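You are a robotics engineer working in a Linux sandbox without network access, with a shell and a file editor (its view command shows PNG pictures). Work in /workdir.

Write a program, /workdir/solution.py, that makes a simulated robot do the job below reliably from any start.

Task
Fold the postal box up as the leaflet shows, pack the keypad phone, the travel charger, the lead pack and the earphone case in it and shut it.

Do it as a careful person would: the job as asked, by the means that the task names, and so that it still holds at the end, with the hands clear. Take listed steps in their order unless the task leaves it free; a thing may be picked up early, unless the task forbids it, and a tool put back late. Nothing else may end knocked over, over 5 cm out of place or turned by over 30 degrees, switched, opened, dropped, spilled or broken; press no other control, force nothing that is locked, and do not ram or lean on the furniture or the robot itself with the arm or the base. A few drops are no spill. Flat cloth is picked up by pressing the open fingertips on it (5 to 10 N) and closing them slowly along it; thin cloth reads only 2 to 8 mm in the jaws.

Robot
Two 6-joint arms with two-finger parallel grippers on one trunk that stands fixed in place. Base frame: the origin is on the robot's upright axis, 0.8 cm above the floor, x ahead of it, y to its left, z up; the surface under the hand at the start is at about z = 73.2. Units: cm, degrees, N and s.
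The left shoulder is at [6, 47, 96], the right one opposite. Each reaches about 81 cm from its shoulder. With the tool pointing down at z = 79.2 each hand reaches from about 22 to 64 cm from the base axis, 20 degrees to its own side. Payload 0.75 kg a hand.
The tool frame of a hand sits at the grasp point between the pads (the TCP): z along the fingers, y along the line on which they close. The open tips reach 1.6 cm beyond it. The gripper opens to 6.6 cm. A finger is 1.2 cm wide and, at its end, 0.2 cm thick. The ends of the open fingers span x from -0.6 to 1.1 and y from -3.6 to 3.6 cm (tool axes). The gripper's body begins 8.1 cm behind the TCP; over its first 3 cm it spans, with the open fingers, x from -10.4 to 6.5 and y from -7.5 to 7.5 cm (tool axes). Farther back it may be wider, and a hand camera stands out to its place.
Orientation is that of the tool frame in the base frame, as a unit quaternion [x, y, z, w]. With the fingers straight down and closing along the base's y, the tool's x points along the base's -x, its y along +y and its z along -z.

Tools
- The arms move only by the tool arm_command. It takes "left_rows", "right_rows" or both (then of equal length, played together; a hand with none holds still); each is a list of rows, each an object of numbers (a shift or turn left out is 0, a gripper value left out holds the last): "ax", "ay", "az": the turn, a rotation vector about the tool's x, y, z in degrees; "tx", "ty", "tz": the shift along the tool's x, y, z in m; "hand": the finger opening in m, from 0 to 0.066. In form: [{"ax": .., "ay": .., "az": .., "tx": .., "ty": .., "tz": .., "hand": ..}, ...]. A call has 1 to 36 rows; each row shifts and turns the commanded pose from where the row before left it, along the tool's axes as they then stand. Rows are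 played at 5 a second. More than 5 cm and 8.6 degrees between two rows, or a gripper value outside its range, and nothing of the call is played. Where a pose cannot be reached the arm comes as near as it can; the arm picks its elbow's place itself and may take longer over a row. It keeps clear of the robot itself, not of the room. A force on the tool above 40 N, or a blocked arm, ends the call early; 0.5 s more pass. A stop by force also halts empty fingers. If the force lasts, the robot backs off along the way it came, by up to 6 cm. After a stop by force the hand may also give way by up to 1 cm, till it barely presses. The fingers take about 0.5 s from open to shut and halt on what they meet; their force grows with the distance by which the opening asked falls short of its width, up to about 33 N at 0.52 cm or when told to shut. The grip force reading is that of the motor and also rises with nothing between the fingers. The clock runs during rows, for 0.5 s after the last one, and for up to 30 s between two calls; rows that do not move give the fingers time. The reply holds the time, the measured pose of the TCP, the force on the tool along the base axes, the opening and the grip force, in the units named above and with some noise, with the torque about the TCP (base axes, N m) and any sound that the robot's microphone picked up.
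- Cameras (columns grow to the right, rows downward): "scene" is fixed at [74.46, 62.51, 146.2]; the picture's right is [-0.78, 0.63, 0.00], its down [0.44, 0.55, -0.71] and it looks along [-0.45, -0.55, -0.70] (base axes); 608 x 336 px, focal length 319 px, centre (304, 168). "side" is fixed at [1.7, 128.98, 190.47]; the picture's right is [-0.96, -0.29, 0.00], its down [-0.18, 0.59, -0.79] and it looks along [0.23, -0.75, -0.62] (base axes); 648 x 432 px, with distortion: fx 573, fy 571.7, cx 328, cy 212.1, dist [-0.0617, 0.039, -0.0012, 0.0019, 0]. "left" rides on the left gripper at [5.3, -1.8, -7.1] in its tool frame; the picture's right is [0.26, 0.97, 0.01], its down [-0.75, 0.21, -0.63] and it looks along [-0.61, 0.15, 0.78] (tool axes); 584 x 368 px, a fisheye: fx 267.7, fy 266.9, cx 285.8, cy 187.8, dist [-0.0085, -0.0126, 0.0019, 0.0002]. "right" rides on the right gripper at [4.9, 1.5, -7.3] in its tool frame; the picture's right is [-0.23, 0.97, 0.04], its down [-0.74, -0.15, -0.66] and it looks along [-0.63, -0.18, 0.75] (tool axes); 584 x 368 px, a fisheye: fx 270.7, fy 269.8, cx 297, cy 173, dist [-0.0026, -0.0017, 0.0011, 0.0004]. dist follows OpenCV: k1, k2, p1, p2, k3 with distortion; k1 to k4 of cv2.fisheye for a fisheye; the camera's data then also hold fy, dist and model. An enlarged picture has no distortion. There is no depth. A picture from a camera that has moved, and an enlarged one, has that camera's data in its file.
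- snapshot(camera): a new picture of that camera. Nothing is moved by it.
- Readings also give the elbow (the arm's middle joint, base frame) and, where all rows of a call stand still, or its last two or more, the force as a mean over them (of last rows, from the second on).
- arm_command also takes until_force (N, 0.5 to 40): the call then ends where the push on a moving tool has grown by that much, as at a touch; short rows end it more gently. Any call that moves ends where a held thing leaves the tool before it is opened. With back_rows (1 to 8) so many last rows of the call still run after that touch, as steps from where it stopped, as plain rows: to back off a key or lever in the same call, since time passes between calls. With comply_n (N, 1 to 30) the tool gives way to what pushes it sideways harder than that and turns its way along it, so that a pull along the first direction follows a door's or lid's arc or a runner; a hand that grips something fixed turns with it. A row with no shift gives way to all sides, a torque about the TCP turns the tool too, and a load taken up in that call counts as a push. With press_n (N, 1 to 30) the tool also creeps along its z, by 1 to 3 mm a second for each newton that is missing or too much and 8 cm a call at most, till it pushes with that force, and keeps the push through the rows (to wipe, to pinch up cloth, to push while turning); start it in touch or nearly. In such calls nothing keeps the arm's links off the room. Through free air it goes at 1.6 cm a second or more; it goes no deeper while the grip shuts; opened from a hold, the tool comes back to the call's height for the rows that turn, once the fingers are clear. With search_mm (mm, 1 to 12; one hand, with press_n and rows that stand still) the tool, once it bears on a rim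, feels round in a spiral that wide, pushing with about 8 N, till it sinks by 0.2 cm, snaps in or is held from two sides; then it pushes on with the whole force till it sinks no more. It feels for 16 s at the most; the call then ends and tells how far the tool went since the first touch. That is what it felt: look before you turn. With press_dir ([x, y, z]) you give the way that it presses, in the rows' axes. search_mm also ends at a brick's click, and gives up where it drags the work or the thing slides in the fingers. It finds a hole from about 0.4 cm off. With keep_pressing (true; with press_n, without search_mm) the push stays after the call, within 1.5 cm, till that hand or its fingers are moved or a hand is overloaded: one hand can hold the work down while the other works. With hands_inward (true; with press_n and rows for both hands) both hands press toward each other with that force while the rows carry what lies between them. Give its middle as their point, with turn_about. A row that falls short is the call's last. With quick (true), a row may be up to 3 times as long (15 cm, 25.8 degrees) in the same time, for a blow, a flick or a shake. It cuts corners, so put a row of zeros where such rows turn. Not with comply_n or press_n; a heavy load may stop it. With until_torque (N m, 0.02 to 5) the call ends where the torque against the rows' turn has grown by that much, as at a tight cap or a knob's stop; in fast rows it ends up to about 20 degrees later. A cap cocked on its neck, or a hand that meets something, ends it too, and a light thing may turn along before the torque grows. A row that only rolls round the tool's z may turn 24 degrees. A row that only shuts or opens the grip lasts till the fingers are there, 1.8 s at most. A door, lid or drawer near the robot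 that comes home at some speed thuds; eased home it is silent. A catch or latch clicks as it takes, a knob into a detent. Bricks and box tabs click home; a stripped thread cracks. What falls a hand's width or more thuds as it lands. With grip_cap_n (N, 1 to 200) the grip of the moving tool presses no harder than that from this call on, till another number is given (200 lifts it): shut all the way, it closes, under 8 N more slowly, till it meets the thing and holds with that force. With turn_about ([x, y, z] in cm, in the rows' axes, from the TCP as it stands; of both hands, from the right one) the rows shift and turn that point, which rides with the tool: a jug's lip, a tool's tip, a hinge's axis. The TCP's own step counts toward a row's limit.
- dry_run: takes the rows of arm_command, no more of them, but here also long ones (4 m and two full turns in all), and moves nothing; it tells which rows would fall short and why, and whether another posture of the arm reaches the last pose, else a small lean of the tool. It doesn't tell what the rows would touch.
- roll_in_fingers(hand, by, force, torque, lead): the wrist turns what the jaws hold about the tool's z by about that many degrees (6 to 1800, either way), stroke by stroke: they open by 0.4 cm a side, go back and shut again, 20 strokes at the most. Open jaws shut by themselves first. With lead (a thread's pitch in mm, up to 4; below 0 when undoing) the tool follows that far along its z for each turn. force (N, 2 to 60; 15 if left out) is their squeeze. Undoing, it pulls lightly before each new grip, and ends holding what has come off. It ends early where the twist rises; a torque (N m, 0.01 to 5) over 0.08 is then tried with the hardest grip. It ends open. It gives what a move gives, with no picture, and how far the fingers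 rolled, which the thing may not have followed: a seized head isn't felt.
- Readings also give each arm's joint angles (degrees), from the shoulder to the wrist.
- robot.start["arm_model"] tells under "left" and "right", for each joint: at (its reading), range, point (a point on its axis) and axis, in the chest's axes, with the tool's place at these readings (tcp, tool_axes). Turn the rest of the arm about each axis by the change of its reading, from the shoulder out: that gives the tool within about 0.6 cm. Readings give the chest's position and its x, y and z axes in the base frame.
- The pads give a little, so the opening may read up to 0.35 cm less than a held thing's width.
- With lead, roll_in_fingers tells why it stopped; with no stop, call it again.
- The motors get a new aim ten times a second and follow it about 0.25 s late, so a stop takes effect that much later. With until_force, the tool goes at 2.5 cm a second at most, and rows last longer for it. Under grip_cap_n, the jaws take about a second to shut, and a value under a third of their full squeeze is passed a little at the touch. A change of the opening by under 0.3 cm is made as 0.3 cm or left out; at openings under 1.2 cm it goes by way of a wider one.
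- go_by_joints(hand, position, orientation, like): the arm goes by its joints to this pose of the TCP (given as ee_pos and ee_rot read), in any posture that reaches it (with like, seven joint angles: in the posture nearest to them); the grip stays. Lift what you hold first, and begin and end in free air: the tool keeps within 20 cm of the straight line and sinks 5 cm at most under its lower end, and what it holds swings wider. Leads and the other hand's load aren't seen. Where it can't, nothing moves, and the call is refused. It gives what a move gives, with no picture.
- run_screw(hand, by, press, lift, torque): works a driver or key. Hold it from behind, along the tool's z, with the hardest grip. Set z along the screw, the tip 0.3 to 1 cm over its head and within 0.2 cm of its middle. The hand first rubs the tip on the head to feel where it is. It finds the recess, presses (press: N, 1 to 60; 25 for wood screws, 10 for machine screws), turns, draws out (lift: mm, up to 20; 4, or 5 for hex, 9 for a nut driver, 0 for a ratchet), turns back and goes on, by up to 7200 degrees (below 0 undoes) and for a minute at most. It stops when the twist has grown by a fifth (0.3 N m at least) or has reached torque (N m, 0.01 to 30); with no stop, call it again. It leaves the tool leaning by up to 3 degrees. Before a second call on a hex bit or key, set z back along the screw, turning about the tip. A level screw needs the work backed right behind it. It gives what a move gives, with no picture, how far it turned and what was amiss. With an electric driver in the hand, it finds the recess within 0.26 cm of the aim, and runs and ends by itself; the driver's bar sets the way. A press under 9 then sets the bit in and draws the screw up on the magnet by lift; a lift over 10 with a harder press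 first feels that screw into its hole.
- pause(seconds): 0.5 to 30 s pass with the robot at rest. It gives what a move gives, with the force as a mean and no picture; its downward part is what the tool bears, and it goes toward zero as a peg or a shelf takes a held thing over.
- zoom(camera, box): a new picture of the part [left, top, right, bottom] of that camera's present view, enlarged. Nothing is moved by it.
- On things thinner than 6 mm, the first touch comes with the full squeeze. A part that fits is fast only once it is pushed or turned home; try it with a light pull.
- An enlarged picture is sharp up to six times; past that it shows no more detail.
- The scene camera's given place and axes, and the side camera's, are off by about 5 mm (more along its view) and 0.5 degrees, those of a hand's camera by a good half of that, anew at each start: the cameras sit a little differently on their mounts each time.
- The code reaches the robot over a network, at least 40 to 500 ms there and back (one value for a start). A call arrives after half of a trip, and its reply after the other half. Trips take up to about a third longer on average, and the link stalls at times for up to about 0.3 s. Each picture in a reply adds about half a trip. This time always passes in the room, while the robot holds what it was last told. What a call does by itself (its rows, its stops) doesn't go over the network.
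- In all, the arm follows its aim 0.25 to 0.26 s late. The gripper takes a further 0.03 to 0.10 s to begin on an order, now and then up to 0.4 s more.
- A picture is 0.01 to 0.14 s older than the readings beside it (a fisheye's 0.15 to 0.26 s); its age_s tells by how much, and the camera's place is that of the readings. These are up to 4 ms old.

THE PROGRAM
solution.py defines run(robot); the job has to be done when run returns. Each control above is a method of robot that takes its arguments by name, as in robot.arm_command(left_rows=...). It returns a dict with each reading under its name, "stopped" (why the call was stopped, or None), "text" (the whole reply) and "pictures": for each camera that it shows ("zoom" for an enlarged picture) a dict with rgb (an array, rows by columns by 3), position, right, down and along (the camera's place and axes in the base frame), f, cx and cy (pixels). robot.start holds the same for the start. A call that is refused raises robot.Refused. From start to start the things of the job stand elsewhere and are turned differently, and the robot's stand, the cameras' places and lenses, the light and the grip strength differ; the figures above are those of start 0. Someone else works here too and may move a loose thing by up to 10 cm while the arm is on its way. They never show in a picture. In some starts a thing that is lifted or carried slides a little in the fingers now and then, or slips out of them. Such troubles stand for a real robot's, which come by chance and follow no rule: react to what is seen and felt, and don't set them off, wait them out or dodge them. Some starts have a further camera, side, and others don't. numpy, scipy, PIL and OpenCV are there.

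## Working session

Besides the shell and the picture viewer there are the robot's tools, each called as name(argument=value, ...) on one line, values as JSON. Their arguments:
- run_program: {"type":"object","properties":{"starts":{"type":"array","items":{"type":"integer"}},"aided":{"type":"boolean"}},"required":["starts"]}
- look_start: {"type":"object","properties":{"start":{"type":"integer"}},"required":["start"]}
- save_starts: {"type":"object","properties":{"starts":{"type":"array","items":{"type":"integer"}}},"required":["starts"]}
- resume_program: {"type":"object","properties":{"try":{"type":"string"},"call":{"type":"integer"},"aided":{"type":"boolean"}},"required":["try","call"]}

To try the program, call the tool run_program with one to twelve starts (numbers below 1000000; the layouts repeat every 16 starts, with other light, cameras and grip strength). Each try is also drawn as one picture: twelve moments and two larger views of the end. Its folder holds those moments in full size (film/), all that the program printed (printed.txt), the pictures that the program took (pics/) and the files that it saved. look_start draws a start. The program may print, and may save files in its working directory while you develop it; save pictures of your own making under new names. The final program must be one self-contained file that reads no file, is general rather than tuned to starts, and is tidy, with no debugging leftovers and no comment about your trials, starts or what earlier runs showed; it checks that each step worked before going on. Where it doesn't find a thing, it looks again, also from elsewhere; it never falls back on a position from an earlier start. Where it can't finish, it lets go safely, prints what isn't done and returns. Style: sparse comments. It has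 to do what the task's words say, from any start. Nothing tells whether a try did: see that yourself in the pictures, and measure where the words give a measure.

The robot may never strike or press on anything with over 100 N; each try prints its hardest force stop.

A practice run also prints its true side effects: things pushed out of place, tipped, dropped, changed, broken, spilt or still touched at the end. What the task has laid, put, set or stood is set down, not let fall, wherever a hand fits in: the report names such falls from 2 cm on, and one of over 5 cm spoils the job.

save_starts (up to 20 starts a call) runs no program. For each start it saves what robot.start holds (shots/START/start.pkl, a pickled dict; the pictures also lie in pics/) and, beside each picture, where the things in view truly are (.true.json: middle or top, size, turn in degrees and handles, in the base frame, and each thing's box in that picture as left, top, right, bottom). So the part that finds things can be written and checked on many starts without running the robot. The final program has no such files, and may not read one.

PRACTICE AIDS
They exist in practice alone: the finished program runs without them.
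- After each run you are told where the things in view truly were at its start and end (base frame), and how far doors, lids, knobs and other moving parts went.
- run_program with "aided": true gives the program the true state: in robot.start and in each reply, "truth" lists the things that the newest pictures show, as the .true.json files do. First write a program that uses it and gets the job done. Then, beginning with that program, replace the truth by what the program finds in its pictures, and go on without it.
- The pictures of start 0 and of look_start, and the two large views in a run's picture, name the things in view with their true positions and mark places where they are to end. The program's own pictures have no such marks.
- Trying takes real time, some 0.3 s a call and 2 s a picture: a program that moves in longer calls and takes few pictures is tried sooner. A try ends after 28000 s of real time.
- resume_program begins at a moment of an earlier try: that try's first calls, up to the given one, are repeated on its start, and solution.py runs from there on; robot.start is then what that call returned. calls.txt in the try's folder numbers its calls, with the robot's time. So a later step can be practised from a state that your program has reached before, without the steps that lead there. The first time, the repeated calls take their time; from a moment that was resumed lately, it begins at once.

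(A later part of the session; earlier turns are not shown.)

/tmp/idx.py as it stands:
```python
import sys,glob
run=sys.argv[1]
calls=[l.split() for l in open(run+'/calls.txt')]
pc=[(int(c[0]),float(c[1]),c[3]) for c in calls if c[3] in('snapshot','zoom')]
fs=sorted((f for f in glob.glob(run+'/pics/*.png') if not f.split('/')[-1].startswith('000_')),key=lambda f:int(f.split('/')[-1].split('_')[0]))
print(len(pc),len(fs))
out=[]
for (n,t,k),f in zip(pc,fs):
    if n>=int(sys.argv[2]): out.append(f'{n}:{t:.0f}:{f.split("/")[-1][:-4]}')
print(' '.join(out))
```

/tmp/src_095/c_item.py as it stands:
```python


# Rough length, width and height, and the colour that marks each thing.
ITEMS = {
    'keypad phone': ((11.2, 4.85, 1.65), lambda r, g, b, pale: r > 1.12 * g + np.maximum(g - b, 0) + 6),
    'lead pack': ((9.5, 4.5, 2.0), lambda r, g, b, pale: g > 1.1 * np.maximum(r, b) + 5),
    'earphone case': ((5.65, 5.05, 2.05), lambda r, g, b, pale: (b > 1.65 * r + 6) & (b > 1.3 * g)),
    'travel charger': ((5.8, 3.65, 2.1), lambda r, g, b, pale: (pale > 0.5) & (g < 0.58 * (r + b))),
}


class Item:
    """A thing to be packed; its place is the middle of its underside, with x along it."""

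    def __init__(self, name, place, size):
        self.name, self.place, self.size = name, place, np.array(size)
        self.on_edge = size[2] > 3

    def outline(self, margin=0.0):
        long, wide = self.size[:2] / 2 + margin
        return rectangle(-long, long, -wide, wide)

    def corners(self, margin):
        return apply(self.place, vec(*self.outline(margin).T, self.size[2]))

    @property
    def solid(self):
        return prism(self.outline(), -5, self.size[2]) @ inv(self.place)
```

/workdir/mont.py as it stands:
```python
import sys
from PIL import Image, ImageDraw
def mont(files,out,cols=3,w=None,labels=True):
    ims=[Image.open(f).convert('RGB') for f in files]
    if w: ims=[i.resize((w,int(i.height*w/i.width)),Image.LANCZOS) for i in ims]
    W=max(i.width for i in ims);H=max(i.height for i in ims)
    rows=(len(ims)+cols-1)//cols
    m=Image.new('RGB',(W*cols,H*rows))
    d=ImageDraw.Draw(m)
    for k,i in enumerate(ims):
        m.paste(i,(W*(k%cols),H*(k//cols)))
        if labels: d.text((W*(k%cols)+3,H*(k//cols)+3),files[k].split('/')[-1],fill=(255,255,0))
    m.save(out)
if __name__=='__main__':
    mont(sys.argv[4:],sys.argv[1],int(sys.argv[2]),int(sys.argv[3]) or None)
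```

run_program(starts=[460136,460153,460170,460187,460204,460221,460238,460255], aided=false)

```text
start 460136: the program ran to its end; ended at 1899 s after 1191 calls; force stops 0; side effects: none; picture: runs/120_start460136/film.png
truly, at the start (base frame, cm): postal box middle [45.3, -1.3, 74.0], turned 169.0 degrees; keypad phone middle [45.4, 33.3, 74.7], turned -114.0 degrees; postal box inside top [45.3, -1.5, 74.1], turned 169.0 degrees; travel charger middle [44.2, -48.2, 75.0], turned 9.0 degrees; lead pack middle [31.8, -44.2, 74.9], turned -13.0 degrees; earphone case middle [62.4, 26.5, 74.9], turned 24.0 degrees; postal box right front ear middle [34.1, 12.3, 74.0], turned to -0.0 degrees (shut 90.0, open 0.0); postal box right side middle [31.9, 1.3, 74.0], turned to 0.0 degrees (shut 90.0, open 0.0); postal box front wall middle [47.4, 9.6, 74.0], turned to -0.0 degrees (shut 90.0, open 0.0); postal box wall top middle [48.0, 12.4, 74.0], turned to -0.0 degrees (shut 90.0, open 0.0); postal box inner wall middle [48.5, 15.0, 74.0], turned to -0.0 degrees (shut 90.0, open 0.0); postal box right back ear middle [29.9, -9.6, 74.0], turned to 0.0 degrees (shut 90.0, open 0.0); postal box right lid wing middle [28.7, -20.5, 74.0], turned to 0.0 degrees (shut 90.0, open 0.0); postal box back wall middle [43.2, -12.2, 74.0], turned to -0.0 degrees (shut 90.0, open 0.0); postal box lid middle [41.2, -22.6, 74.0], turned to 0.0 degrees (shut 90.0, open 0.0); postal box left front ear middle [60.8, 7.1, 74.0], turned to -0.0 degrees (shut 90.0, open 0.0)
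truly, at the end (base frame, cm): postal box middle [43.7, -4.8, 74.0], turned -179.0 degrees; lead pack middle [48.2, -2.0, 75.2], turned -89.0 degrees; earphone case middle [37.9, -8.6, 75.2], turned -179.0 degrees; postal box right back ear middle [35.5, -13.2, 76.4], turned to 90.5 degrees (shut 90.0, open 0.0); postal box back wall middle [43.9, -13.5, 76.4], turned to 88.2 degrees (shut 90.0, open 0.0); postal box right lid wing middle [33.0, -5.4, 76.6], turned to 90.3 degrees (shut 90.0, open 0.0); postal box right side middle [32.6, -5.0, 76.4], turned to 89.6 degrees (shut 90.0, open 0.0); postal box lid middle [43.7, -5.4, 78.5], turned to 94.1 degrees (shut 90.0, open 0.0); postal box wall top middle [43.5, 3.6, 78.9], turned to 81.7 degrees (shut 90.0, open 0.0); postal box front wall middle [43.5, 3.9, 76.4], turned to 89.5 degrees (shut 90.0, open 0.0); postal box inner wall middle [43.6, 3.2, 76.6], turned to 97.4 degrees (shut 90.0, open 0.0); postal box lid flap middle [43.6, 2.8, 76.2], turned to 85.7 degrees (shut 90.0, open 0.0); postal box left lid wing middle [54.4, -5.0, 76.6], turned to 90.7 degrees (shut 90.0, open 0.0); postal box left side middle [54.9, -4.5, 76.4], turned to 89.9 degrees (shut 90.0, open 0.0)
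truly, parts that move: postal box right front ear turns from 90 (shut) to 0 (open) degrees: -0 at the start, -77.3 to 169.4 on the way, 89.6 at the end; postal box right side turns from 90 (shut) to 0 (open) degrees: 0 at the start, 0 to 160.7 on the way, 89.6 at the end; postal box front wall turns from 90 (shut) to 0 (open) degrees: -0 at the start, -0 to 90.8 on the way, 89.5 at the end; postal box wall top turns from 90 (shut) to 0 (open) degrees: -0 at the start, -0 to 98.3 on the way, 81.7 at the end; postal box inner wall turns from 90 (shut) to 0 (open) degrees: -0 at the start, -0 to 99.7 on the way, 97.4 at the end; postal box right back ear turns from 90 (shut) to 0 (open) degrees: 0 at the start, -77.3 to 168.7 on the way, 90.5 at the end; postal box right lid wing turns from 90 (shut) to 0 (open) degrees: 0 at the start, 0 to 166.5 on the way, 90.3 at the end; postal box back wall turns from 90 (shut) to 0 (open) degrees: -0 at the start, -0.1 to 90.5 on the way, 88.2 at the end
trying again: the side- does not come up

start 460153: the program ran to its end; ended at 1855 s after 1128 calls; force stops 0; side effects: none; picture: runs/120_start460153/film.png
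truly, at the start (base frame, cm): postal box middle [32.4, 2.6, 74.9], turned -164.0 degrees; keypad phone middle [37.2, -42.5, 75.6], turned -108.0 degrees; postal box inside top [32.5, 2.4, 75.1], turned -164.0 degrees; travel charger middle [55.5, -36.1, 75.8], turned 128.0 degrees; lead pack middle [26.9, 40.3, 75.9], turned -109.0 degrees; earphone case middle [42.4, 24.5, 75.8], turned 56.0 degrees; postal box front wall middle [29.3, 13.2, 74.9], turned to -0.0 degrees (shut 90.0, open 0.0); postal box wall top middle [28.6, 15.9, 74.9], turned to -0.0 degrees (shut 90.0, open 0.0); postal box inner wall middle [27.8, 18.6, 74.9], turned to -0.0 degrees (shut 90.0, open 0.0); postal box left front ear middle [42.4, 17.1, 74.9], turned to -0.0 degrees (shut 90.0, open 0.0); postal box left side middle [45.5, 6.3, 74.9], turned to 0.0 degrees (shut 90.0, open 0.0); postal box back wall middle [35.5, -8.1, 74.9], turned to -0.0 degrees (shut 90.0, open 0.0); postal box right front ear middle [16.2, 9.6, 74.9], turned to -0.0 degrees (shut 90.0, open 0.0); postal box lid middle [38.5, -18.3, 74.9], turned to 0.0 degrees (shut 90.0, open 0.0); postal box right back ear middle [22.4, -11.9, 74.9], turned to 0.0 degrees (shut 90.0, open 0.0); postal box right lid wing middle [26.5, -22.1, 74.9], turned to 0.0 degrees (shut 90.0, open 0.0)
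truly, at the end (base frame, cm): postal box middle [35.5, 3.4, 74.9], turned -178.0 degrees; keypad phone middle [39.4, -0.8, 75.9], turned 92.0 degrees; postal box inside top [35.5, 3.2, 75.1], turned -178.0 degrees; travel charger middle [29.9, 6.4, 76.1], turned -89.0 degrees; lead pack middle [40.1, 6.4, 76.2], turned -88.0 degrees; earphone case middle [29.9, -0.4, 76.1], turned -178.0 degrees; postal box wall top middle [35.2, 11.7, 79.9], turned to 80.2 degrees (shut 90.0, open 0.0); postal box front wall middle [35.2, 12.1, 77.4], turned to 89.5 degrees (shut 90.0, open 0.0); postal box inner wall middle [35.2, 11.4, 77.6], turned to 98.9 degrees (shut 90.0, open 0.0); postal box right front ear middle [27.0, 11.5, 77.4], turned to 89.6 degrees (shut 90.0, open 0.0); postal box lid flap middle [35.3, 10.9, 77.2], turned to 85.9 degrees (shut 90.0, open 0.0); postal box back wall middle [35.8, -5.3, 77.4], turned to 88.1 degrees (shut 90.0, open 0.0); postal box right back ear middle [27.3, -5.2, 77.4], turned to 90.3 degrees (shut 90.0, open 0.0); postal box lid middle [35.5, 2.7, 79.5], turned to 94.0 degrees (shut 90.0, open 0.0); postal box right side middle [24.3, 3.1, 77.4], turned to 89.5 degrees (shut 90.0, open 0.0); postal box right lid wing middle [24.8, 2.7, 77.6], turned to 91.2 degrees (shut 90.0, open 0.0)
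truly, parts that move: postal box front wall turns from 90 (shut) to 0 (open) degrees: -0 at the start, -0 to 90.9 on the way, 89.5 at the end; postal box wall top turns from 90 (shut) to 0 (open) degrees: -0 at the start, -0 to 98.8 on the way, 80.2 at the end; postal box inner wall turns from 90 (shut) to 0 (open) degrees: -0 at the start, -0 to 111.1 on the way, 98.9 at the end; postal box left front ear turns from 90 (shut) to 0 (open) degrees: -0 at the start, -78.9 to 165.2 on the way, 89.6 at the end; postal box left side turns from 90 (shut) to 0 (open) degrees: 0 at the start, 0 to 161.4 on the way, 90.6 at the end; postal box back wall turns from 90 (shut) to 0 (open) degrees: -0 at the start, -0.8 to 90.5 on the way, 88.1 at the end; postal box right front ear turns from 90 (shut) to 0 (open) degrees: -0 at the start, -78.9 to 172 on the way, 89.6 at the end; postal box lid turns from 90 (shut) to 0 (open) degrees: 0 at the start, -0.3 to 94 on the way, 94 at the end

start 460170: the program ran to its end; ended at 1731 s after 1096 calls; force stops 0; side effects: none; picture: runs/120_start460170/film.png
truly, at the start (base frame, cm): postal box middle [41.3, 9.3, 73.8], turned -175.0 degrees; keypad phone middle [30.0, 34.4, 74.4], turned 60.0 degrees; postal box inside top [41.3, 9.1, 73.9], turned -175.0 degrees; travel charger middle [53.8, -35.7, 74.7], turned 140.0 degrees; lead pack middle [40.4, -37.0, 74.7], turned 15.0 degrees; earphone case middle [43.9, 41.1, 74.7], turned -177.0 degrees; postal box right lid wing middle [30.5, -13.7, 73.8], turned to 0.0 degrees (shut 90.0, open 0.0); postal box right back ear middle [28.6, -2.9, 73.8], turned to 0.0 degrees (shut 90.0, open 0.0); postal box inner wall middle [39.9, 25.9, 73.8],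 turned to -0.0 degrees (shut 90.0, open 0.0); postal box back wall middle [42.2, -1.8, 73.8], turned to -0.0 degrees (shut 90.0, open 0.0); postal box lid middle [43.0, -12.4, 73.8], turned to 0.0 degrees (shut 90.0, open 0.0); postal box wall top middle [40.1, 23.1, 73.8], turned to -0.0 degrees (shut 90.0, open 0.0); postal box front wall middle [40.4, 20.4, 73.8], turned to -0.0 degrees (shut 90.0, open 0.0); postal box left front ear middle [53.9, 21.6, 73.8], turned to -0.0 degrees (shut 90.0, open 0.0); postal box right side middle [27.7, 8.2, 73.8], turned to 0.0 degrees (shut 90.0, open 0.0); postal box lid flap middle [43.9, -22.5, 73.8], turned to 0.0 degrees (shut 90.0, open 0.0)
truly, at the end (base frame, cm): postal box middle [41.1, -2.9, 73.8], turned 161.0 degrees; keypad phone middle [43.3, -9.1, 74.7], turned -114.0 degrees; postal box inside top [41.1, -3.0, 73.9], turned 161.0 degrees; travel charger middle [37.4, 2.1, 75.0], turned 70.0 degrees; lead pack middle [45.8, -2.8, 75.0], turned -112.0 degrees; earphone case middle [34.1, -4.3, 75.0], turned -19.0 degrees; postal box back wall middle [38.3, -11.2, 76.2], turned to 87.5 degrees (shut 90.0, open 0.0); postal box left back ear middle [46.4, -13.5, 76.2], turned to 89.4 degrees (shut 90.0, open 0.0); postal box right back ear middle [30.5, -8.1, 76.2], turned to 89.4 degrees (shut 90.0, open 0.0); postal box right front ear middle [36.0, 7.7, 76.3], turned to 89.6 degrees (shut 90.0, open 0.0); postal box wall top middle [43.8, 5.1, 78.7], turned to 79.7 degrees (shut 90.0, open 0.0); postal box lid middle [40.9, -3.5, 78.5], turned to 93.8 degrees (shut 90.0, open 0.0); postal box front wall middle [43.9, 5.4, 76.2], turned to 89.5 degrees (shut 90.0, open 0.0); postal box inner wall middle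 [43.7, 4.7, 76.4], turned to 99.3 degrees (shut 90.0, open 0.0); postal box lid flap middle [43.5, 4.3, 76.3], turned to 86.0 degrees (shut 90.0, open 0.0); postal box left lid wing middle [51.1, -6.7, 76.6], turned to 89.8 degrees (shut 90.0, open 0.0)
truly, parts that move: postal box right lid wing turns from 90 (shut) to 0 (open) degrees: 0 at the start, 0 to 168.9 on the way, 91.4 at the end; postal box right back ear turns from 90 (shut) to 0 (open) degrees: 0 at the start, -78.9 to 171.7 on the way, 89.4 at the end; postal box inner wall turns from 90 (shut) to 0 (open) degrees: -0 at the start, -1.3 to 110.9 on the way, 99.3 at the end; postal box back wall turns from 90 (shut) to 0 (open) degrees: -0 at the start, -0.1 to 90.5 on the way, 87.5 at the end; postal box lid turns from 90 (shut) to 0 (open) degrees: 0 at the start, -0.4 to 93.8 on the way, 93.8 at the end; postal box wall top turns from 90 (shut) to 0 (open) degrees: -0 at the start, -1.4 to 98.6 on the way, 79.7 at the end; postal box front wall turns from 90 (shut) to 0 (open) degrees: -0 at the start, -0 to 90.8 on the way, 89.5 at the end; postal box left front ear turns from 90 (shut) to 0 (open) degrees: -0 at the start, -78.9 to 169.6 on the way, 89.6 at the end

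start 460187: the program ran to its end; ended at 1453 s after 1024 calls; force stops 0; side effects: none; picture: runs/120_start460187/film.png
truly, at the start (base frame, cm): postal box middle [37.9, -7.6, 74.4], turned 158.0 degrees; keypad phone middle [38.1, 38.3, 75.1], turned 170.0 degrees; postal box inside top [37.8, -7.7, 74.6], turned 158.0 degrees; travel charger middle [52.7, -32.0, 75.4], turned -142.0 degrees; lead pack middle [38.7, -49.0, 75.2], turned -4.0 degrees; earphone case middle [62.9, 24.4, 75.4], turned -156.0 degrees; postal box right front ear middle [29.6, 8.0, 74.4], turned to -0.0 degrees (shut 90.0, open 0.0); postal box inner wall middle [44.2, 7.8, 74.4], turned to -0.0 degrees (shut 90.0, open 0.0); postal box wall top middle [43.2, 5.3, 74.4], turned to -0.0 degrees (shut 90.0, open 0.0); postal box front wall middle [42.1, 2.7, 74.4], turned to -0.0 degrees (shut 90.0, open 0.0); postal box back wall middle [33.6, -17.9, 74.4], turned to -0.0 degrees (shut 90.0, open 0.0); postal box right side middle [25.3, -2.4, 74.4], turned to 0.0 degrees (shut 90.0, open 0.0); postal box lid middle [29.6, -27.7, 74.4], turned to 0.0 degrees (shut 90.0, open 0.0); postal box left back ear middle [46.2, -23.0, 74.4], turned to 0.0 degrees (shut 90.0, open 0.0); postal box left lid wing middle [41.2, -32.8, 74.4], turned to 0.0 degrees (shut 90.0, open 0.0); postal box right back ear middle [21.1, -12.7, 74.4], turned to 0.0 degrees (shut 90.0, open 0.0)
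truly, at the end (base frame, cm): postal box middle [43.7, -2.9, 74.4], turned 158.0 degrees; keypad phone middle [45.9, -9.6, 75.4], turned -118.0 degrees; postal box inside top [43.6, -3.0, 74.6], turned 158.0 degrees; travel charger middle [40.1, 1.8, 75.7], turned 67.0 degrees; lead pack middle [48.3, -3.1, 75.5], turned 62.0 degrees; earphone case middle [36.9, -3.9, 75.7], turned 159.0 degrees; postal box back wall middle [40.4, -11.0, 76.9], turned to 87.5 degrees (shut 90.0, open 0.0); postal box left back ear middle [48.4, -13.7, 76.8], turned to 89.5 degrees (shut 90.0, open 0.0); postal box right back ear middle [32.8, -7.5, 76.9], turned to 89.4 degrees (shut 90.0, open 0.0); postal box wall top middle [46.7, 4.9, 79.4], turned to 80.4 degrees (shut 90.0, open 0.0); postal box lid middle [43.4, -3.5, 79.2], turned to 93.8 degrees (shut 90.0, open 0.0); postal box front wall middle [46.9, 5.2, 76.9], turned to 89.5 degrees (shut 90.0, open 0.0); postal box inner wall middle [46.6, 4.5, 77.1], turned to 98.7 degrees (shut 90.0, open 0.0); postal box right side middle [33.3, 1.2, 76.9], turned to 89.6 degrees (shut 90.0, open 0.0); postal box lid flap middle [46.4, 4.1, 76.9], turned to 85.9 degrees (shut 90.0, open 0.0); postal box right lid wing middle [33.5, 0.7, 77.2], turned to 88.9 degrees (shut 90.0, open 0.0)
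truly, parts that move: postal box right front ear turns from 90 (shut) to 0 (open) degrees: -0 at the start, -77.1 to 170 on the way, 89.6 at the end; postal box inner wall turns from 90 (shut) to 0 (open) degrees: -0 at the start, -0.3 to 111.4 on the way, 98.7 at the end; postal box wall top turns from 90 (shut) to 0 (open) degrees: -0 at the start, -0 to 98.7 on the way, 80.4 at the end; postal box front wall turns from 90 (shut) to 0 (open) degrees: -0 at the start, -0 to 90.9 on the way, 89.5 at the end; postal box back wall turns from 90 (shut) to 0 (open) degrees: -0 at the start, -0.1 to 90.5 on the way, 87.5 at the end; postal box right side turns from 90 (shut) to 0 (open) degrees: 0 at the start, 0 to 161.2 on the way, 89.6 at the end; postal box lid turns from 90 (shut) to 0 (open) degrees: 0 at the start, -0.4 to 93.8 on the way, 93.8 at the end; postal box left back ear turns from 90 (shut) to 0 (open) degrees: 0 at the start, -78.9 to 171.3 on the way, 89.5 at the end

start 460204: the program ran to its end; ended at 2396 s after 1418 calls; force stops 1, the hardest at 40 N; side effects: none; picture: runs/120_start460204/film.png
truly, at the start (base frame, cm): postal box middle [42.2, -2.1, 73.6], turned -176.0 degrees; keypad phone middle [43.6, 25.2, 74.2], turned 86.0 degrees; postal box inside top [42.2, -2.2, 73.7], turned -176.0 degrees; travel charger middle [47.7, -45.6, 74.5], turned 55.0 degrees; lead pack middle [63.3, 21.8, 74.5], turned -115.0 degrees; earphone case middle [59.1, -34.2, 74.4], turned -70.0 degrees; postal box inner wall middle [41.2, 14.6, 73.6], turned to -0.0 degrees (shut 90.0, open 0.0); postal box wall top middle [41.3, 11.8, 73.6], turned to -0.0 degrees (shut 90.0, open 0.0); postal box front wall middle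 [41.5, 9.0, 73.6], turned to -0.0 degrees (shut 90.0, open 0.0); postal box right front ear middle [27.9, 8.3, 73.6], turned to -0.0 degrees (shut 90.0, open 0.0); postal box left front ear middle [55.1, 10.0, 73.6], turned to -0.0 degrees (shut 90.0, open 0.0); postal box lid middle [43.5, -23.7, 73.6], turned to 0.0 degrees (shut 90.0, open 0.0); postal box lid flap middle [44.2, -33.9, 73.6], turned to 0.0 degrees (shut 90.0, open 0.0); postal box right side middle [28.6, -2.9, 73.6], turned to 0.0 degrees (shut 90.0, open 0.0); postal box right lid wing middle [31.0, -24.8, 73.6], turned to 0.0 degrees (shut 90.0, open 0.0); postal box back wall middle [42.9, -13.2, 73.6], turned to -0.0 degrees (shut 90.0, open 0.0)
truly, at the end (base frame, cm): postal box middle [43.1, 3.6, 73.6], turned 4.0 degrees; keypad phone middle [39.5, 7.2, 74.5], turned -87.0 degrees; postal box inside top [43.1, 3.8, 73.7], turned 4.0 degrees; travel charger middle [48.9, 0.3, 74.8], turned -86.0 degrees; lead pack middle [63.3, 21.8, 74.5], turned -115.0 degrees; earphone case middle [48.9, 7.2, 74.7], turned 2.0 degrees; postal box lid flap middle [41.5, 28.8, 88.4], turned to 62.1 degrees (shut 90.0, open 0.0); postal box left lid wing middle [31.4, 21.1, 83.2], turned to 92.7 degrees (shut 90.0, open 0.0); postal box lid middle [41.9, 22.7, 81.5], turned to -0.4 degrees (shut 90.0, open 0.0); postal box right lid wing middle [52.7, 22.4, 83.2], turned to 87.2 degrees (shut 90.0, open 0.0); postal box left back ear middle [34.2, 11.4, 76.1], turned to 90.0 degrees (shut 90.0, open 0.0); postal box back wall middle [42.4, 14.2, 75.1], turned to 37.5 degrees (shut 90.0, open 0.0); postal box right back ear middle [51.0, 12.5, 76.0], turned to 88.9 degrees (shut 90.0, open 0.0); postal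 box wall top middle [43.6, -4.7, 78.5], turned to 79.3 degrees (shut 90.0, open 0.0); postal box left side middle [31.9, 2.9, 76.0], turned to 89.3 degrees (shut 90.0, open 0.0); postal box front wall middle [43.7, -5.0, 76.0], turned to 89.5 degrees (shut 90.0, open 0.0)
truly, parts that move: postal box inner wall turns from 90 (shut) to 0 (open) degrees: -0 at the start, -0 to 112.4 on the way, 99.7 at the end; postal box wall top turns from 90 (shut) to 0 (open) degrees: -0 at the start, -0 to 97.8 on the way, 79.3 at the end; postal box front wall turns from 90 (shut) to 0 (open) degrees: -0 at the start, -0 to 90.8 on the way, 89.5 at the end; postal box right front ear turns from 90 (shut) to 0 (open) degrees: -0 at the start, -78.8 to 170.5 on the way, 89.6 at the end; postal box left front ear turns from 90 (shut) to 0 (open) degrees: -0 at the start, -78.9 to 165.2 on the way, 89.6 at the end; postal box lid turns from 90 (shut) to 0 (open) degrees: 0 at the start, -0.4 to 12.8 on the way, -0.4 at the end; postal box lid flap turns from 90 (shut) to 0 (open) degrees: 0 at the start, 0 to 127.2 on the way, 62.1 at the end; postal box right side turns from 90 (shut) to 0 (open) degrees: 0 at the start, 0 to 161.1 on the way, 89.6 at the end
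trying again: stopped in row 8 (left hand): the force on the tool passed its limit at 40 N (the readings are from after the stop); the commanded pose is now the measured one
trying again: the lead pack has moved
trying again: the lead pack has moved
trying again: the lead pack has moved
trying again: the lead pack has moved
trying again: the lead pack has moved
trying again: the lead pack has moved
trying again: the lead pack has moved
trying again: the lead pack has moved
not in the box: lead pack
trying again: the lead pack has moved
trying again: the lead pack has moved
trying again: the lead pack has moved
trying again: the lead pack has moved
trying again: the lead pack has moved
trying again: the lead pack has moved
trying again: the lead pack has moved
trying again: the lead pack has moved
not in the box: lead pack
trying again: the lead pack has moved
trying again: the lead pack has moved
trying again: the lead pack has moved
trying again: the lead pack has moved
trying again: the lead pack has moved
trying again: the lead pack has moved
trying again: the lead pack has moved
trying again: the lead pack has moved
not in the box: lead pack
trying again: the lead pack has moved
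trying again: the lead pack has moved
trying again: the lead pack has moved
trying again: the lead pack has moved
trying again: the lead pack has moved
trying again: the lead pack has moved
trying again: the lead pack has moved
trying again: the lead pack has moved
not in the box: lead pack
not done: find box again, pack, shut lid

start 460221: the program ran to its end; ended at 1748 s after 1063 calls; force stops 0; side effects: none; picture: runs/120_start460221/film.png
truly, at the start (base frame, cm): postal box middle [38.6, -0.5, 73.7], turned 170.0 degrees; keypad phone middle [32.9, 32.8, 74.4], turned -156.0 degrees; postal box inside top [38.6, -0.7, 73.9], turned 170.0 degrees; travel charger middle [53.8, -32.4, 74.6], turned -40.0 degrees; lead pack middle [43.9, 28.9, 74.5], turned -20.0 degrees; earphone case middle [35.8, -41.4, 74.7], turned 174.0 degrees; postal box right front ear middle [27.1, 12.9, 73.7], turned to -0.0 degrees (shut 90.0, open 0.0); postal box lid middle [35.0, -21.9, 73.7], turned to 0.0 degrees (shut 90.0, open 0.0); postal box wall top middle [41.0, 13.2, 73.7], turned to -0.0 degrees (shut 90.0, open 0.0); postal box front wall middle [40.5, 10.5, 73.7], turned to -0.0 degrees (shut 90.0, open 0.0); postal box inner wall middle [41.4, 15.9, 73.7], turned to -0.0 degrees (shut 90.0, open 0.0); postal box back wall middle [36.8, -11.5, 73.7], turned to -0.0 degrees (shut 90.0, open 0.0); postal box lid flap middle [33.3, -31.9, 73.7], turned to 0.0 degrees (shut 90.0, open 0.0); postal box left lid wing middle [47.4, -24.3, 73.7], turned to 0.0 degrees (shut 90.0, open 0.0); postal box right side middle [25.2, 1.8, 73.7], turned to 0.0 degrees (shut 90.0, open 0.0); postal box right lid wing middle [22.5, -20.1, 73.7],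 turned to 0.0 degrees (shut 90.0, open 0.0)
truly, at the end (base frame, cm): postal box middle [40.5, 1.5, 73.7], turned -174.0 degrees; keypad phone middle [44.6, -2.6, 74.7], turned -83.0 degrees; postal box inside top [40.5, 1.3, 73.9], turned -174.0 degrees; travel charger middle [35.1, 4.1, 74.9], turned -83.0 degrees; lead pack middle [44.8, 5.1, 74.8], turned -83.0 degrees; earphone case middle [34.8, -2.6, 75.0], turned 6.0 degrees; postal box wall top middle [39.5, 9.8, 78.7], turned to 80.8 degrees (shut 90.0, open 0.0); postal box front wall middle [39.5, 10.1, 76.2], turned to 89.5 degrees (shut 90.0, open 0.0); postal box inner wall middle [39.6, 9.4, 76.3], turned to 98.3 degrees (shut 90.0, open 0.0); postal box right back ear middle [33.0, -7.8, 76.2], turned to 89.4 degrees (shut 90.0, open 0.0); postal box lid flap middle [39.6, 8.9, 76.2], turned to 85.9 degrees (shut 90.0, open 0.0); postal box back wall middle [41.4, -7.3, 76.2], turned to 87.5 degrees (shut 90.0, open 0.0); postal box left back ear middle [49.7, -5.9, 76.1], turned to 89.5 degrees (shut 90.0, open 0.0); postal box lid middle [40.5, 0.7, 78.4], turned to 93.8 degrees (shut 90.0, open 0.0); postal box right lid wing middle [29.8, -0.2, 76.5], turned to 89.6 degrees (shut 90.0, open 0.0); postal box right side middle [29.3, 0.2, 76.2], turned to 89.6 degrees (shut 90.0, open 0.0)
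truly, parts that move: postal box right front ear turns from 90 (shut) to 0 (open) degrees: -0 at the start, -78.7 to 168.2 on the way, 89.6 at the end; postal box lid turns from 90 (shut) to 0 (open) degrees: 0 at the start, -0.4 to 93.8 on the way, 93.8 at the end; postal box wall top turns from 90 (shut) to 0 (open) degrees: -0 at the start, -0 to 98.7 on the way, 80.8 at the end; postal box front wall turns from 90 (shut) to 0 (open) degrees: -0 at the start, -0 to 91 on the way, 89.5 at the end; postal box inner wall turns from 90 (shut) to 0 (open) degrees: -0 at the start, -0 to 110.8 on the way, 98.3 at the end; postal box back wall turns from 90 (shut) to 0 (open) degrees: -0 at the start, -0.3 to 90.5 on the way, 87.5 at the end; postal box lid flap turns from 90 (shut) to 0 (open) degrees: 0 at the start, 0 to 123.6 on the way, 85.9 at the end; postal box left lid wing turns from 90 (shut) to 0 (open) degrees: 0 at the start, 0 to 169.1 on the way, 92.9 at the end

start 460238: the program ran to its end; ended at 2042 s after 1096 calls; force stops 0; side effects: none; picture: runs/120_start460238/film.png
truly, at the start (base frame, cm): postal box middle [47.6, 4.5, 73.5], turned 165.0 degrees; keypad phone middle [43.5, 33.8, 74.2], turned 158.0 degrees; postal box inside top [47.6, 4.3, 73.6], turned 165.0 degrees; travel charger middle [32.0, -36.0, 74.5], turned -7.0 degrees; lead pack middle [55.1, 33.1, 74.3], turned 44.0 degrees; earphone case middle [56.2, -37.5, 74.5], turned 32.0 degrees; postal box right front ear middle [37.5, 18.9, 73.5], turned to -0.0 degrees (shut 90.0, open 0.0); postal box right side middle [34.5, 8.1, 73.5], turned to 0.0 degrees (shut 90.0, open 0.0); postal box front wall middle [50.5, 15.2, 73.5], turned to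 -0.0 degrees (shut 90.0, open 0.0); postal box wall top middle [51.3, 17.9, 73.5], turned to -0.0 degrees (shut 90.0, open 0.0); postal box inner wall middle [52.0, 20.6, 73.5], turned to -0.0 degrees (shut 90.0, open 0.0); postal box right lid wing middle [29.7, -13.5, 73.5], turned to 0.0 degrees (shut 90.0, open 0.0); postal box right back ear middle [31.6, -2.6, 73.5], turned to 0.0 degrees (shut 90.0, open 0.0); postal box lid middle [41.9, -16.5, 73.5], turned to 0.0 degrees (shut 90.0, open 0.0); postal box back wall middle [44.7, -6.2, 73.5], turned to -0.0 degrees (shut 90.0, open 0.0); postal box lid flap middle [39.2, -26.3, 73.5], turned to 0.0 degrees (shut 90.0, open 0.0)
truly, at the end (base frame, cm): postal box middle [42.9, -3.6, 73.5], turned 160.0 degrees; keypad phone middle [45.1, -9.1, 74.5], turned -112.0 degrees; travel charger middle [39.0, 1.2, 74.8], turned -110.0 degrees; lead pack middle [48.4, -2.3, 74.6], turned -110.0 degrees; earphone case middle [36.0, -4.8, 74.8], turned 160.0 degrees; postal box back wall middle [39.9, -11.8, 76.0], turned to 87.8 degrees (shut 90.0, open 0.0); postal box left back ear middle [47.9, -14.3, 75.9], turned to 90.3 degrees (shut 90.0, open 0.0); postal box right back ear middle [32.1, -8.5, 76.0], turned to 90.4 degrees (shut 90.0, open 0.0); postal box lid middle [42.6, -4.3, 78.1], turned to 94.5 degrees (shut 90.0, open 0.0); postal box wall top middle [45.7, 4.2, 78.5], turned to 80.6 degrees (shut 90.0, open 0.0); postal box front wall middle [45.8, 4.5, 76.0], turned to 89.5 degrees (shut 90.0, open 0.0); postal box inner wall middle [45.6, 3.9, 76.1], turned to 98.5 degrees (shut 90.0, open 0.0); postal box left lid wing middle [52.7, -7.7, 76.2], turned to 92.7 degrees (shut 90.0, open 0.0);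 postal box lid flap middle [45.4, 3.5, 75.7], turned to 85.2 degrees (shut 90.0, open 0.0); postal box right lid wing middle [32.6, -0.4, 76.2], turned to 88.0 degrees (shut 90.0, open 0.0); postal box right side middle [32.4, 0.2, 76.0], turned to 89.6 degrees (shut 90.0, open 0.0)
truly, parts that move: postal box right front ear turns from 90 (shut) to 0 (open) degrees: -0 at the start, -78.9 to 172 on the way, 89.6 at the end; postal box right side turns from 90 (shut) to 0 (open) degrees: 0 at the start, 0 to 161.6 on the way, 89.6 at the end; postal box front wall turns from 90 (shut) to 0 (open) degrees: -0 at the start, -0 to 91 on the way, 89.5 at the end; postal box wall top turns from 90 (shut) to 0 (open) degrees: -0 at the start, -0.6 to 98.4 on the way, 80.6 at the end; postal box inner wall turns from 90 (shut) to 0 (open) degrees: -0 at the start, -0.7 to 111 on the way, 98.5 at the end; postal box right lid wing turns from 90 (shut) to 0 (open) degrees: 0 at the start, 0 to 159 on the way, 88 at the end; postal box right back ear turns from 90 (shut) to 0 (open) degrees: 0 at the start, -78.9 to 172 on the way, 90.4 at the end; postal box lid turns from 90 (shut) to 0 (open) degrees: 0 at the start, -0.7 to 94.5 on the way, 94.5 at the end

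start 460255: the program ran to its end; ended at 1782 s after 1154 calls; force stops 0; side effects: none; picture: runs/120_start460255/film.png
truly, at the start (base frame, cm): postal box middle [41.8, 1.7, 73.6], turned -175.0 degrees; keypad phone middle [50.8, -39.0, 74.3], turned 10.0 degrees; postal box inside top [41.8, 1.6, 73.8], turned -175.0 degrees; travel charger middle [63.0, -38.6, 74.5], turned -13.0 degrees; lead pack middle [32.0, 31.6, 74.4], turned 36.0 degrees; earphone case middle [43.0, 35.3, 74.5], turned 10.0 degrees; postal box right lid wing middle [31.1, -21.3, 73.6], turned to 0.0 degrees (shut 90.0, open 0.0); postal box right front ear middle [27.2, 11.8, 73.6], turned to -0.0 degrees (shut 90.0, open 0.0); postal box right back ear middle [29.2, -10.5, 73.6], turned to 0.0 degrees (shut 90.0, open 0.0); postal box lid middle [43.7, -19.9, 73.6], turned to 0.0 degrees (shut 90.0, open 0.0); postal box right side middle [28.2, 0.6, 73.6], turned to 0.0 degrees (shut 90.0, open 0.0); postal box back wall middle [42.7, -9.3, 73.6], turned to -0.0 degrees (shut 90.0, open 0.0); postal box front wall middle [40.8, 12.8, 73.6], turned to -0.0 degrees (shut 90.0, open 0.0); postal box wall top middle [40.6, 15.6, 73.6], turned to -0.0 degrees (shut 90.0, open 0.0); postal box inner wall middle [40.3, 18.3, 73.6], turned to -0.0 degrees (shut 90.0, open 0.0); postal box lid flap middle [44.6, -30.0, 73.6], turned to 0.0 degrees (shut 90.0, open 0.0)
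truly, at the end (base frame, cm): postal box middle [45.0, -3.8, 73.6], turned -14.0 degrees; keypad phone middle [42.0, 1.4, 74.6], turned 76.0 degrees; postal box inside top [45.1, -3.6, 73.8], turned -14.0 degrees; travel charger middle [49.6, -8.3, 74.8], turned -103.0 degrees; lead pack middle [40.3, -5.4, 74.7], turned 77.0 degrees; earphone case middle [51.8, -1.6, 74.8], turned -13.0 degrees; postal box wall top middle [43.0, -11.9, 78.6], turned to 79.8 degrees (shut 90.0, open 0.0); postal box front wall middle [43.0, -12.2, 76.1], turned to 89.5 degrees (shut 90.0, open 0.0); postal box inner wall middle [43.1, -11.5, 76.3], turned to 99.2 degrees (shut 90.0, open 0.0); postal box lid flap middle [43.2, -11.1, 75.9], turned to 85.2 degrees (shut 90.0, open 0.0); postal box left back ear middle [38.8, 6.3, 76.1], turned to 89.4 degrees (shut 90.0, open 0.0); postal box lid middle [45.2, -3.1, 78.2], turned to 94.6 degrees (shut 90.0, open 0.0); postal box back wall middle [47.1, 4.7, 76.1], turned to 87.7 degrees (shut 90.0, open 0.0); postal box left side middle [34.2, -1.2, 76.1], turned to 89.6 degrees (shut 90.0, open 0.0); postal box left lid wing middle [34.7, -0.8, 76.3], turned to 90.4 degrees (shut 90.0, open 0.0); postal box right side middle [55.9, -6.4, 76.1], turned to 89.6 degrees (shut 90.0, open 0.0)
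truly, parts that move: postal box right lid wing turns from 90 (shut) to 0 (open) degrees: 0 at the start, 0 to 169.6 on the way, 92 at the end; postal box right front ear turns from 90 (shut) to 0 (open) degrees: -0 at the start, -78.5 to 171.7 on the way, 89.6 at the end; postal box right back ear turns from 90 (shut) to 0 (open) degrees: 0 at the start, -78.4 to 172 on the way, 89.4 at the end; postal box lid turns from 90 (shut) to 0 (open) degrees: 0 at the start, -0.4 to 94.6 on the way, 94.6 at the end; postal box right side turns from 90 (shut) to 0 (open) degrees: 0 at the start, 0 to 161.2 on the way, 89.6 at the end; postal box back wall turns from 90 (shut) to 0 (open) degrees: -0 at the start, -0.3 to 90.6 on the way, 87.7 at the end; postal box front wall turns from 90 (shut) to 0 (open) degrees: -0 at the start, -0 to 91.1 on the way, 89.5 at the end; postal box wall top turns from 90 (shut) to 0 (open) degrees: -0 at the start, -0 to 97.9 on the way, 79.8 at the end
trying again: the flap does not come up
```

```bash
cd /workdir; python3 /tmp/idx.py runs/120_start460204 1330; cat src/f_sight.py src/c_item.py; cat runs/120_start460204/pics/$(ls runs/120_start460204/pics | sort -n | grep left.json | tail -1)
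```

```text
589 589
1332:2241:1392_left 1333:2241:1393_zoom 1334:2242:1394_zoom 1335:2242:1395_left 1336:2243:1396_right 1338:2247:1398_left 1342:2255:1402_left 1343:2256:1403_zoom 1344:2256:1404_zoom 1345:2256:1405_left 1346:2257:1406_right 1348:2263:1408_left 1351:2271:1411_left 1352:2271:1412_zoom 1353:2272:1413_zoom 1354:2272:1414_left 1355:2272:1415_right 1357:2280:1417_left 1361:2289:1421_left 1362:2289:1422_zoom 1363:2290:1423_zoom 1364:2290:1424_left 1365:2290:1425_right 1367:2297:1427_left 1369:2300:1429_left 1371:2303:1431_left 1373:2309:1433_left 1375:2315:1435_left 1379:2324:1439_left 1380:2324:1440_zoom 1381:2325:1441_zoom 1382:2325:1442_left 1383:2325:1443_right 1385:2332:1445_left 1388:2340:1449_left 1389:2341:1450_zoom 1390:2341:1451_zoom 1391:2341:1452_left 1392:2342:1453_right 1394:2348:1455_left 1397:2356:1458_left 1398:2356:1459_zoom 1399:2356:1460_zoom 1400:2357:1461_left 1401:2357:1462_right 1403:2365:1464_left 1408:2376:1469_left 1409:2376:1470_zoom 1410:2377:1471_zoom 1411:2377:1472_left 1412:2377:1473_right 1414:2384:1475_left 1416:2389:1477_left


CARD_TINT = np.array([1.19, 1.0, 0.7])


class Stand:
    """A camera that is fixed in the room."""

    SPREAD = np.array([0.5, 0.5, 1.0, 0.009, 0.009, 0.009])

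    def __init__(self, start, side):
        self.side, self.view = side, View(start['pictures'][side])
        self.errors, self.gains = np.zeros(6), np.ones(3)

    def camera_pose(self, q, errors):
        return self.view.T @ twist(errors)


class Sight(View):
    """A picture, with where the arms were in it."""

    def __init__(self, pic, camera, arms, opening=None):
        super().__init__(pic)
        self.camera, self.q = camera, None
        self.open = np.zeros((self.h, self.w), np.float32)
        self.open[3:-3, 3:-3] = 1
        balls = [np.c_[arm.balls(arm.q, arm.opening)][-13 * (arm is camera):] for arm in arms]
        self.balls = np.vstack(balls) + (0, 0, 0, 0.6)
        if camera in arms:
            self.q = camera.kin.inverse(self.T @ inv(camera.camera))
            cv2.circle(self.open, (self.w // 2, self.h // 2), int(0.485 * self.w) + 100, 0, 200)
            for finger in fingers(opening or camera.opening):
                outline = cv2.convexHull(np.int32(self.pixels(finger, camera.camera @ twist(camera.errors[12:]))))
                cv2.fillConvexPoly(self.open, outline, 0)
                cv2.polylines(self.open, [outline], True, 0, 24)
        self.develop()

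    def develop(self):
        self.T = self.camera.camera_pose(self.q, self.camera.errors)
        self.colour = cv2.GaussianBlur(np.float32(self.rgb * self.camera.gains), (0, 0), 0.7)
        red, green, blue = cv2.split(cv2.GaussianBlur(self.colour, (0, 0), 1.0))
        self.card = np.clip(20 * (red - blue) / (red + green + blue + 30) - 1.1, 0, 1) * (red < 1.7 * green) * (red > green)
        self.tone = self.colour[..., 0] - 0.5 * self.colour[..., 2]
        self.pale = np.float32(self.colour.min(2) > min(20 + 1.7 * np.percentile(green[self.open > 0], 15), 150)) * (1 - self.card)

    def softened(self, mask, size, at):
        return cv2.GaussianBlur(mask * self.open, (0, 0), size * self.f[0] / norm(self.T[:3, 3] - at))

    def sees(self, pts, solids):
        eye = self.T[:3, 3]
        rays, far = unit(pts - eye), norm(pts - eye)
        centres = self.balls[:, :3] - eye
        along = np.clip(rays @ centres.T, 0, far[:, None])
        behind_arm = (norm(centres) ** 2 - along * (2 * rays @ centres.T - along) < self.balls[:, 3] ** 2).any(1)
        return (sample(self.open, self.pixels(pts)) > 0.99) & ~behind_arm & ~blocked(solids, eye, rays, far - 0.45)

    def edges(self, box, others, reach, bent=None, chosen=slice(None)):
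        """Seeks the card's outline and its dark cut edges within reach of where they should be."""
        index = np.arange(len(EDGES.panel))[chosen]
        frames, eye = (box.place @ stacked(box.panels(bent)))[EDGES.panel[index]], self.T[:3, 3]
        pts, normal, fluted = carried(frames, EDGES.point[index]), frames[:, :3, 2], EDGES.fluted[index]
        way = carried(frames, EDGES.point[index] + EDGES.way[index]) - pts
        ray, out = unit(pts - eye), np.cross(way, normal)
        across = unit(np.cross(way, ray))
        face, band = -(ray * normal).sum(1), -(ray * out).sum(1)
        across *= np.where((across * out).sum(1) < 0, -1, 1)[:, None]
        lift = HALF * np.sign(face) * np.where(band < 0, 1, fluted - 1.0)
        scale, slabs = self.f[0] / norm(pts - eye), box.solids(bent, box.place)
        beyond = pts + across * np.maximum(0.45, 3.5 / scale)[:, None]
        outline = ~blocked(slabs, eye, unit(beyond - eye), 999)
        width = 2 * HALF * abs((across * normal).sum(1)) * scale * (band > 0)
        raised = EDGES.cut[index] & (pts[:, 2] > box.place[2, 3] + 1.2)
        due = (outline | raised | fluted & (width > 0.8)) & self.sees(pts + normal * HALF * np.sign(face)[:, None], slabs + others)
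        if not due.any():
            return None
        index, lift, pts, normal, way, across, scale, outline, width = (
            a[due] for a in (index, lift, pts, normal, way, across, scale, outline, width))
        pts = pts + normal * lift[:, None]
        px = self.pixels(pts)
        tangent, outward = self.pixels(pts + 0.2 * way) - px, unit(self.pixels(pts + 0.1 * across) - px)[:, None]
        steps = np.linspace(-1, 1, 31)
        span = np.maximum(reach * scale, 2.5)[:, None, None] * outward
        line, side = px[:, None] + span * steps[:, None], (1.5 + width / 2)[:, None, None] * outward
        inner, middle, outer = (sum(sample(self.tone, line + k * side + t * tangent[:, None]) for t in (-1, 0, 1)) for k in (-1, 0, 1))
        within, without = (sample(self.card, line + k * (side + 2 * outward)) for k in (-1, 1))
        strength = np.where(outline[:, None], abs(inner - outer), 1.3 * (abs(inner - middle) + abs(outer - middle))) / (inner.max(1)[:, None] + 30)
        rows, peaks = np.arange(len(px)), (strength >= np.roll(strength, 1, 1)) & (strength > np.roll(strength, -1, 1))
        merit = strength * peaks * within * np.where(outline[:, None], 1 - 0.7 * without, without) * (1 - 0.5 * steps ** 2)
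        best = merit[:, 1:-1].argmax(1) + 1
        before, top, after = (strength[rows, best + k] for k in (-1, 0, 1))
        step = steps[best] + np.clip((after - before) / np.maximum(2 * top - before - after, 1e-6), -1, 1) / 30
        spot = px + span[:, 0] * step[:, None]
        plane = unit(np.cross(self.rays(spot, np.eye(4)), self.rays(spot + unit(tangent), np.eye(4))))
        return SimpleNamespace(sight=self, panel=EDGES.panel[index], point=EDGES.point[index] + lift[:, None] * Z, plane=plane,
                               found=merit[rows, best] > 0.14, due=np.where(outline, 0.5, 0.3),
                               blur=np.hypot(0.6 / scale, 0.03 + reach / 8), px=px)

    def shows(self, item):
        """Whether the thing's colour, or a glare, is where its top should be."""
        marked = ITEMS[item.name][1](*cv2.split(self.colour), self.pale, False) | (self.pale > 0.5)
        return sample(np.float32(marked), self.pixels(spaced_on(item.corners(-1), 12))).mean() > 0.7

    def spot(self, name, on_edge, level, top, solids):
        """Whole patches of a thing's colour and size, each with a weight."""
        size, marks = np.take(ITEMS[name][0], (0, 2, 1) if on_edge else (0, 1, 2)), ITEMS[name][1]
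        eye, hulls, found = self.T[:3, 3], [], []
        for strict in (False, True):
            px = np.argwhere(marks(*cv2.split(self.colour), self.pale, strict) & (self.open > 0))[:, ::-1]
            pts = self.on_plane(np.vstack([px, (0, 0)]), level)
            hulls += clumps(pts[outside_by(top, pts) < 1, :2], 0.5)
        for hull in hulls:
            raised = np.float32(hull + (eye[:2] - hull) * 0.85 * size[2] / (eye[2] - level))
            area, foot = cv2.intersectConvexConvex(hull, raised) if len(hull) > 3 else (0, None)
            if area > 0.5 * size[0] * size[1]:
                place, length, width = enclosing(foot, level)
                misfit = max(abs(length / size[0] - 1), abs(width / size[1] - 1))
                around = vec(*spaced_on(raised + 0.3 * unit(raised - raised.mean(0)), 32).T, level + 0.85 * size[2])
                if misfit < 0.27 + 0.2 * on_edge and area > 0.7 * length * width and self.sees(around, solids).mean() > 0.87:
                    weight = self.f[0] * (eye[2] - level) ** 4 / norm(eye - place[:3, 3]) ** 5 / max(misfit, 0.15)
                    found.append((weight, Item(name, place, (length, width, size[2]))))
        return found


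# Rough length, width and height, and the colour that marks each thing, taken loosely or strictly.
ITEMS = {
    'keypad phone': ((11.2, 4.85, 1.65), lambda r, g, b, pale, strict: r > (1.12 + 0.06 * strict) * g + (1 + strict) * np.maximum(g - b, 0) + 6),
    'lead pack': ((9.5, 4.5, 2.0), lambda r, g, b, pale, strict: g > (1.1 + 0.15 * strict) * np.maximum(r, b) + 5),
    'earphone case': ((5.65, 5.05, 2.05), lambda r, g, b, pale, strict: (b - r > np.minimum(0.65 * r + 6, 30) + 8 * strict) & (b - g > np.minimum(0.3 * g, 17))),
    'travel charger': ((5.8, 3.65, 2.1), lambda r, g, b, pale, strict: (pale > 0.5) & (g < 0.58 * (r + b)) & (np.min([r, g, b], 0) > 135 * strict)),
}


class Item:
    """A thing to be packed; its place is the middle of its underside, with x along it."""

    def __init__(self, name, place, size):
        self.name, self.place, self.size = name, place, np.array(size)
        self.on_edge = size[2] > 3

    def outline(self, margin=0.0):
        long, wide = self.size[:2] / 2 + margin
        return rectangle(-long, long, -wide, wide)

    def corners(self, margin):
        return apply(self.place, vec(*self.outline(margin).T, self.size[2]))

    @property
    def solid(self):
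        return prism(self.outline(), -5, self.size[2]) @ inv(self.place)
{"position": [47.63, 3.44, 94.89], "right": [-0.9953, 0.0385, -0.089], "down": [0.0044, 0.935, 0.3547], "along": [0.097, 0.3525, -0.9307], "f": 254.4, "cx": 297.3, "cy": 174.0, "fy": 253.6, "dist": [0.0278, -0.0054, -0.001, 0.0002], "model": "fisheye", "age_s": 0.252}
```

```bash
cd /workdir && P=runs/120_start460204/pics; python3 mont.py /tmp/a.png 4 440 $P/{1398,1402,1408,1411,1417,1421,1435,1439,1445,1449,1455,1458,1464,1469}_left.png $P/1470_zoom.png $P/1471_zoom.png
```

```text
(no output)
```

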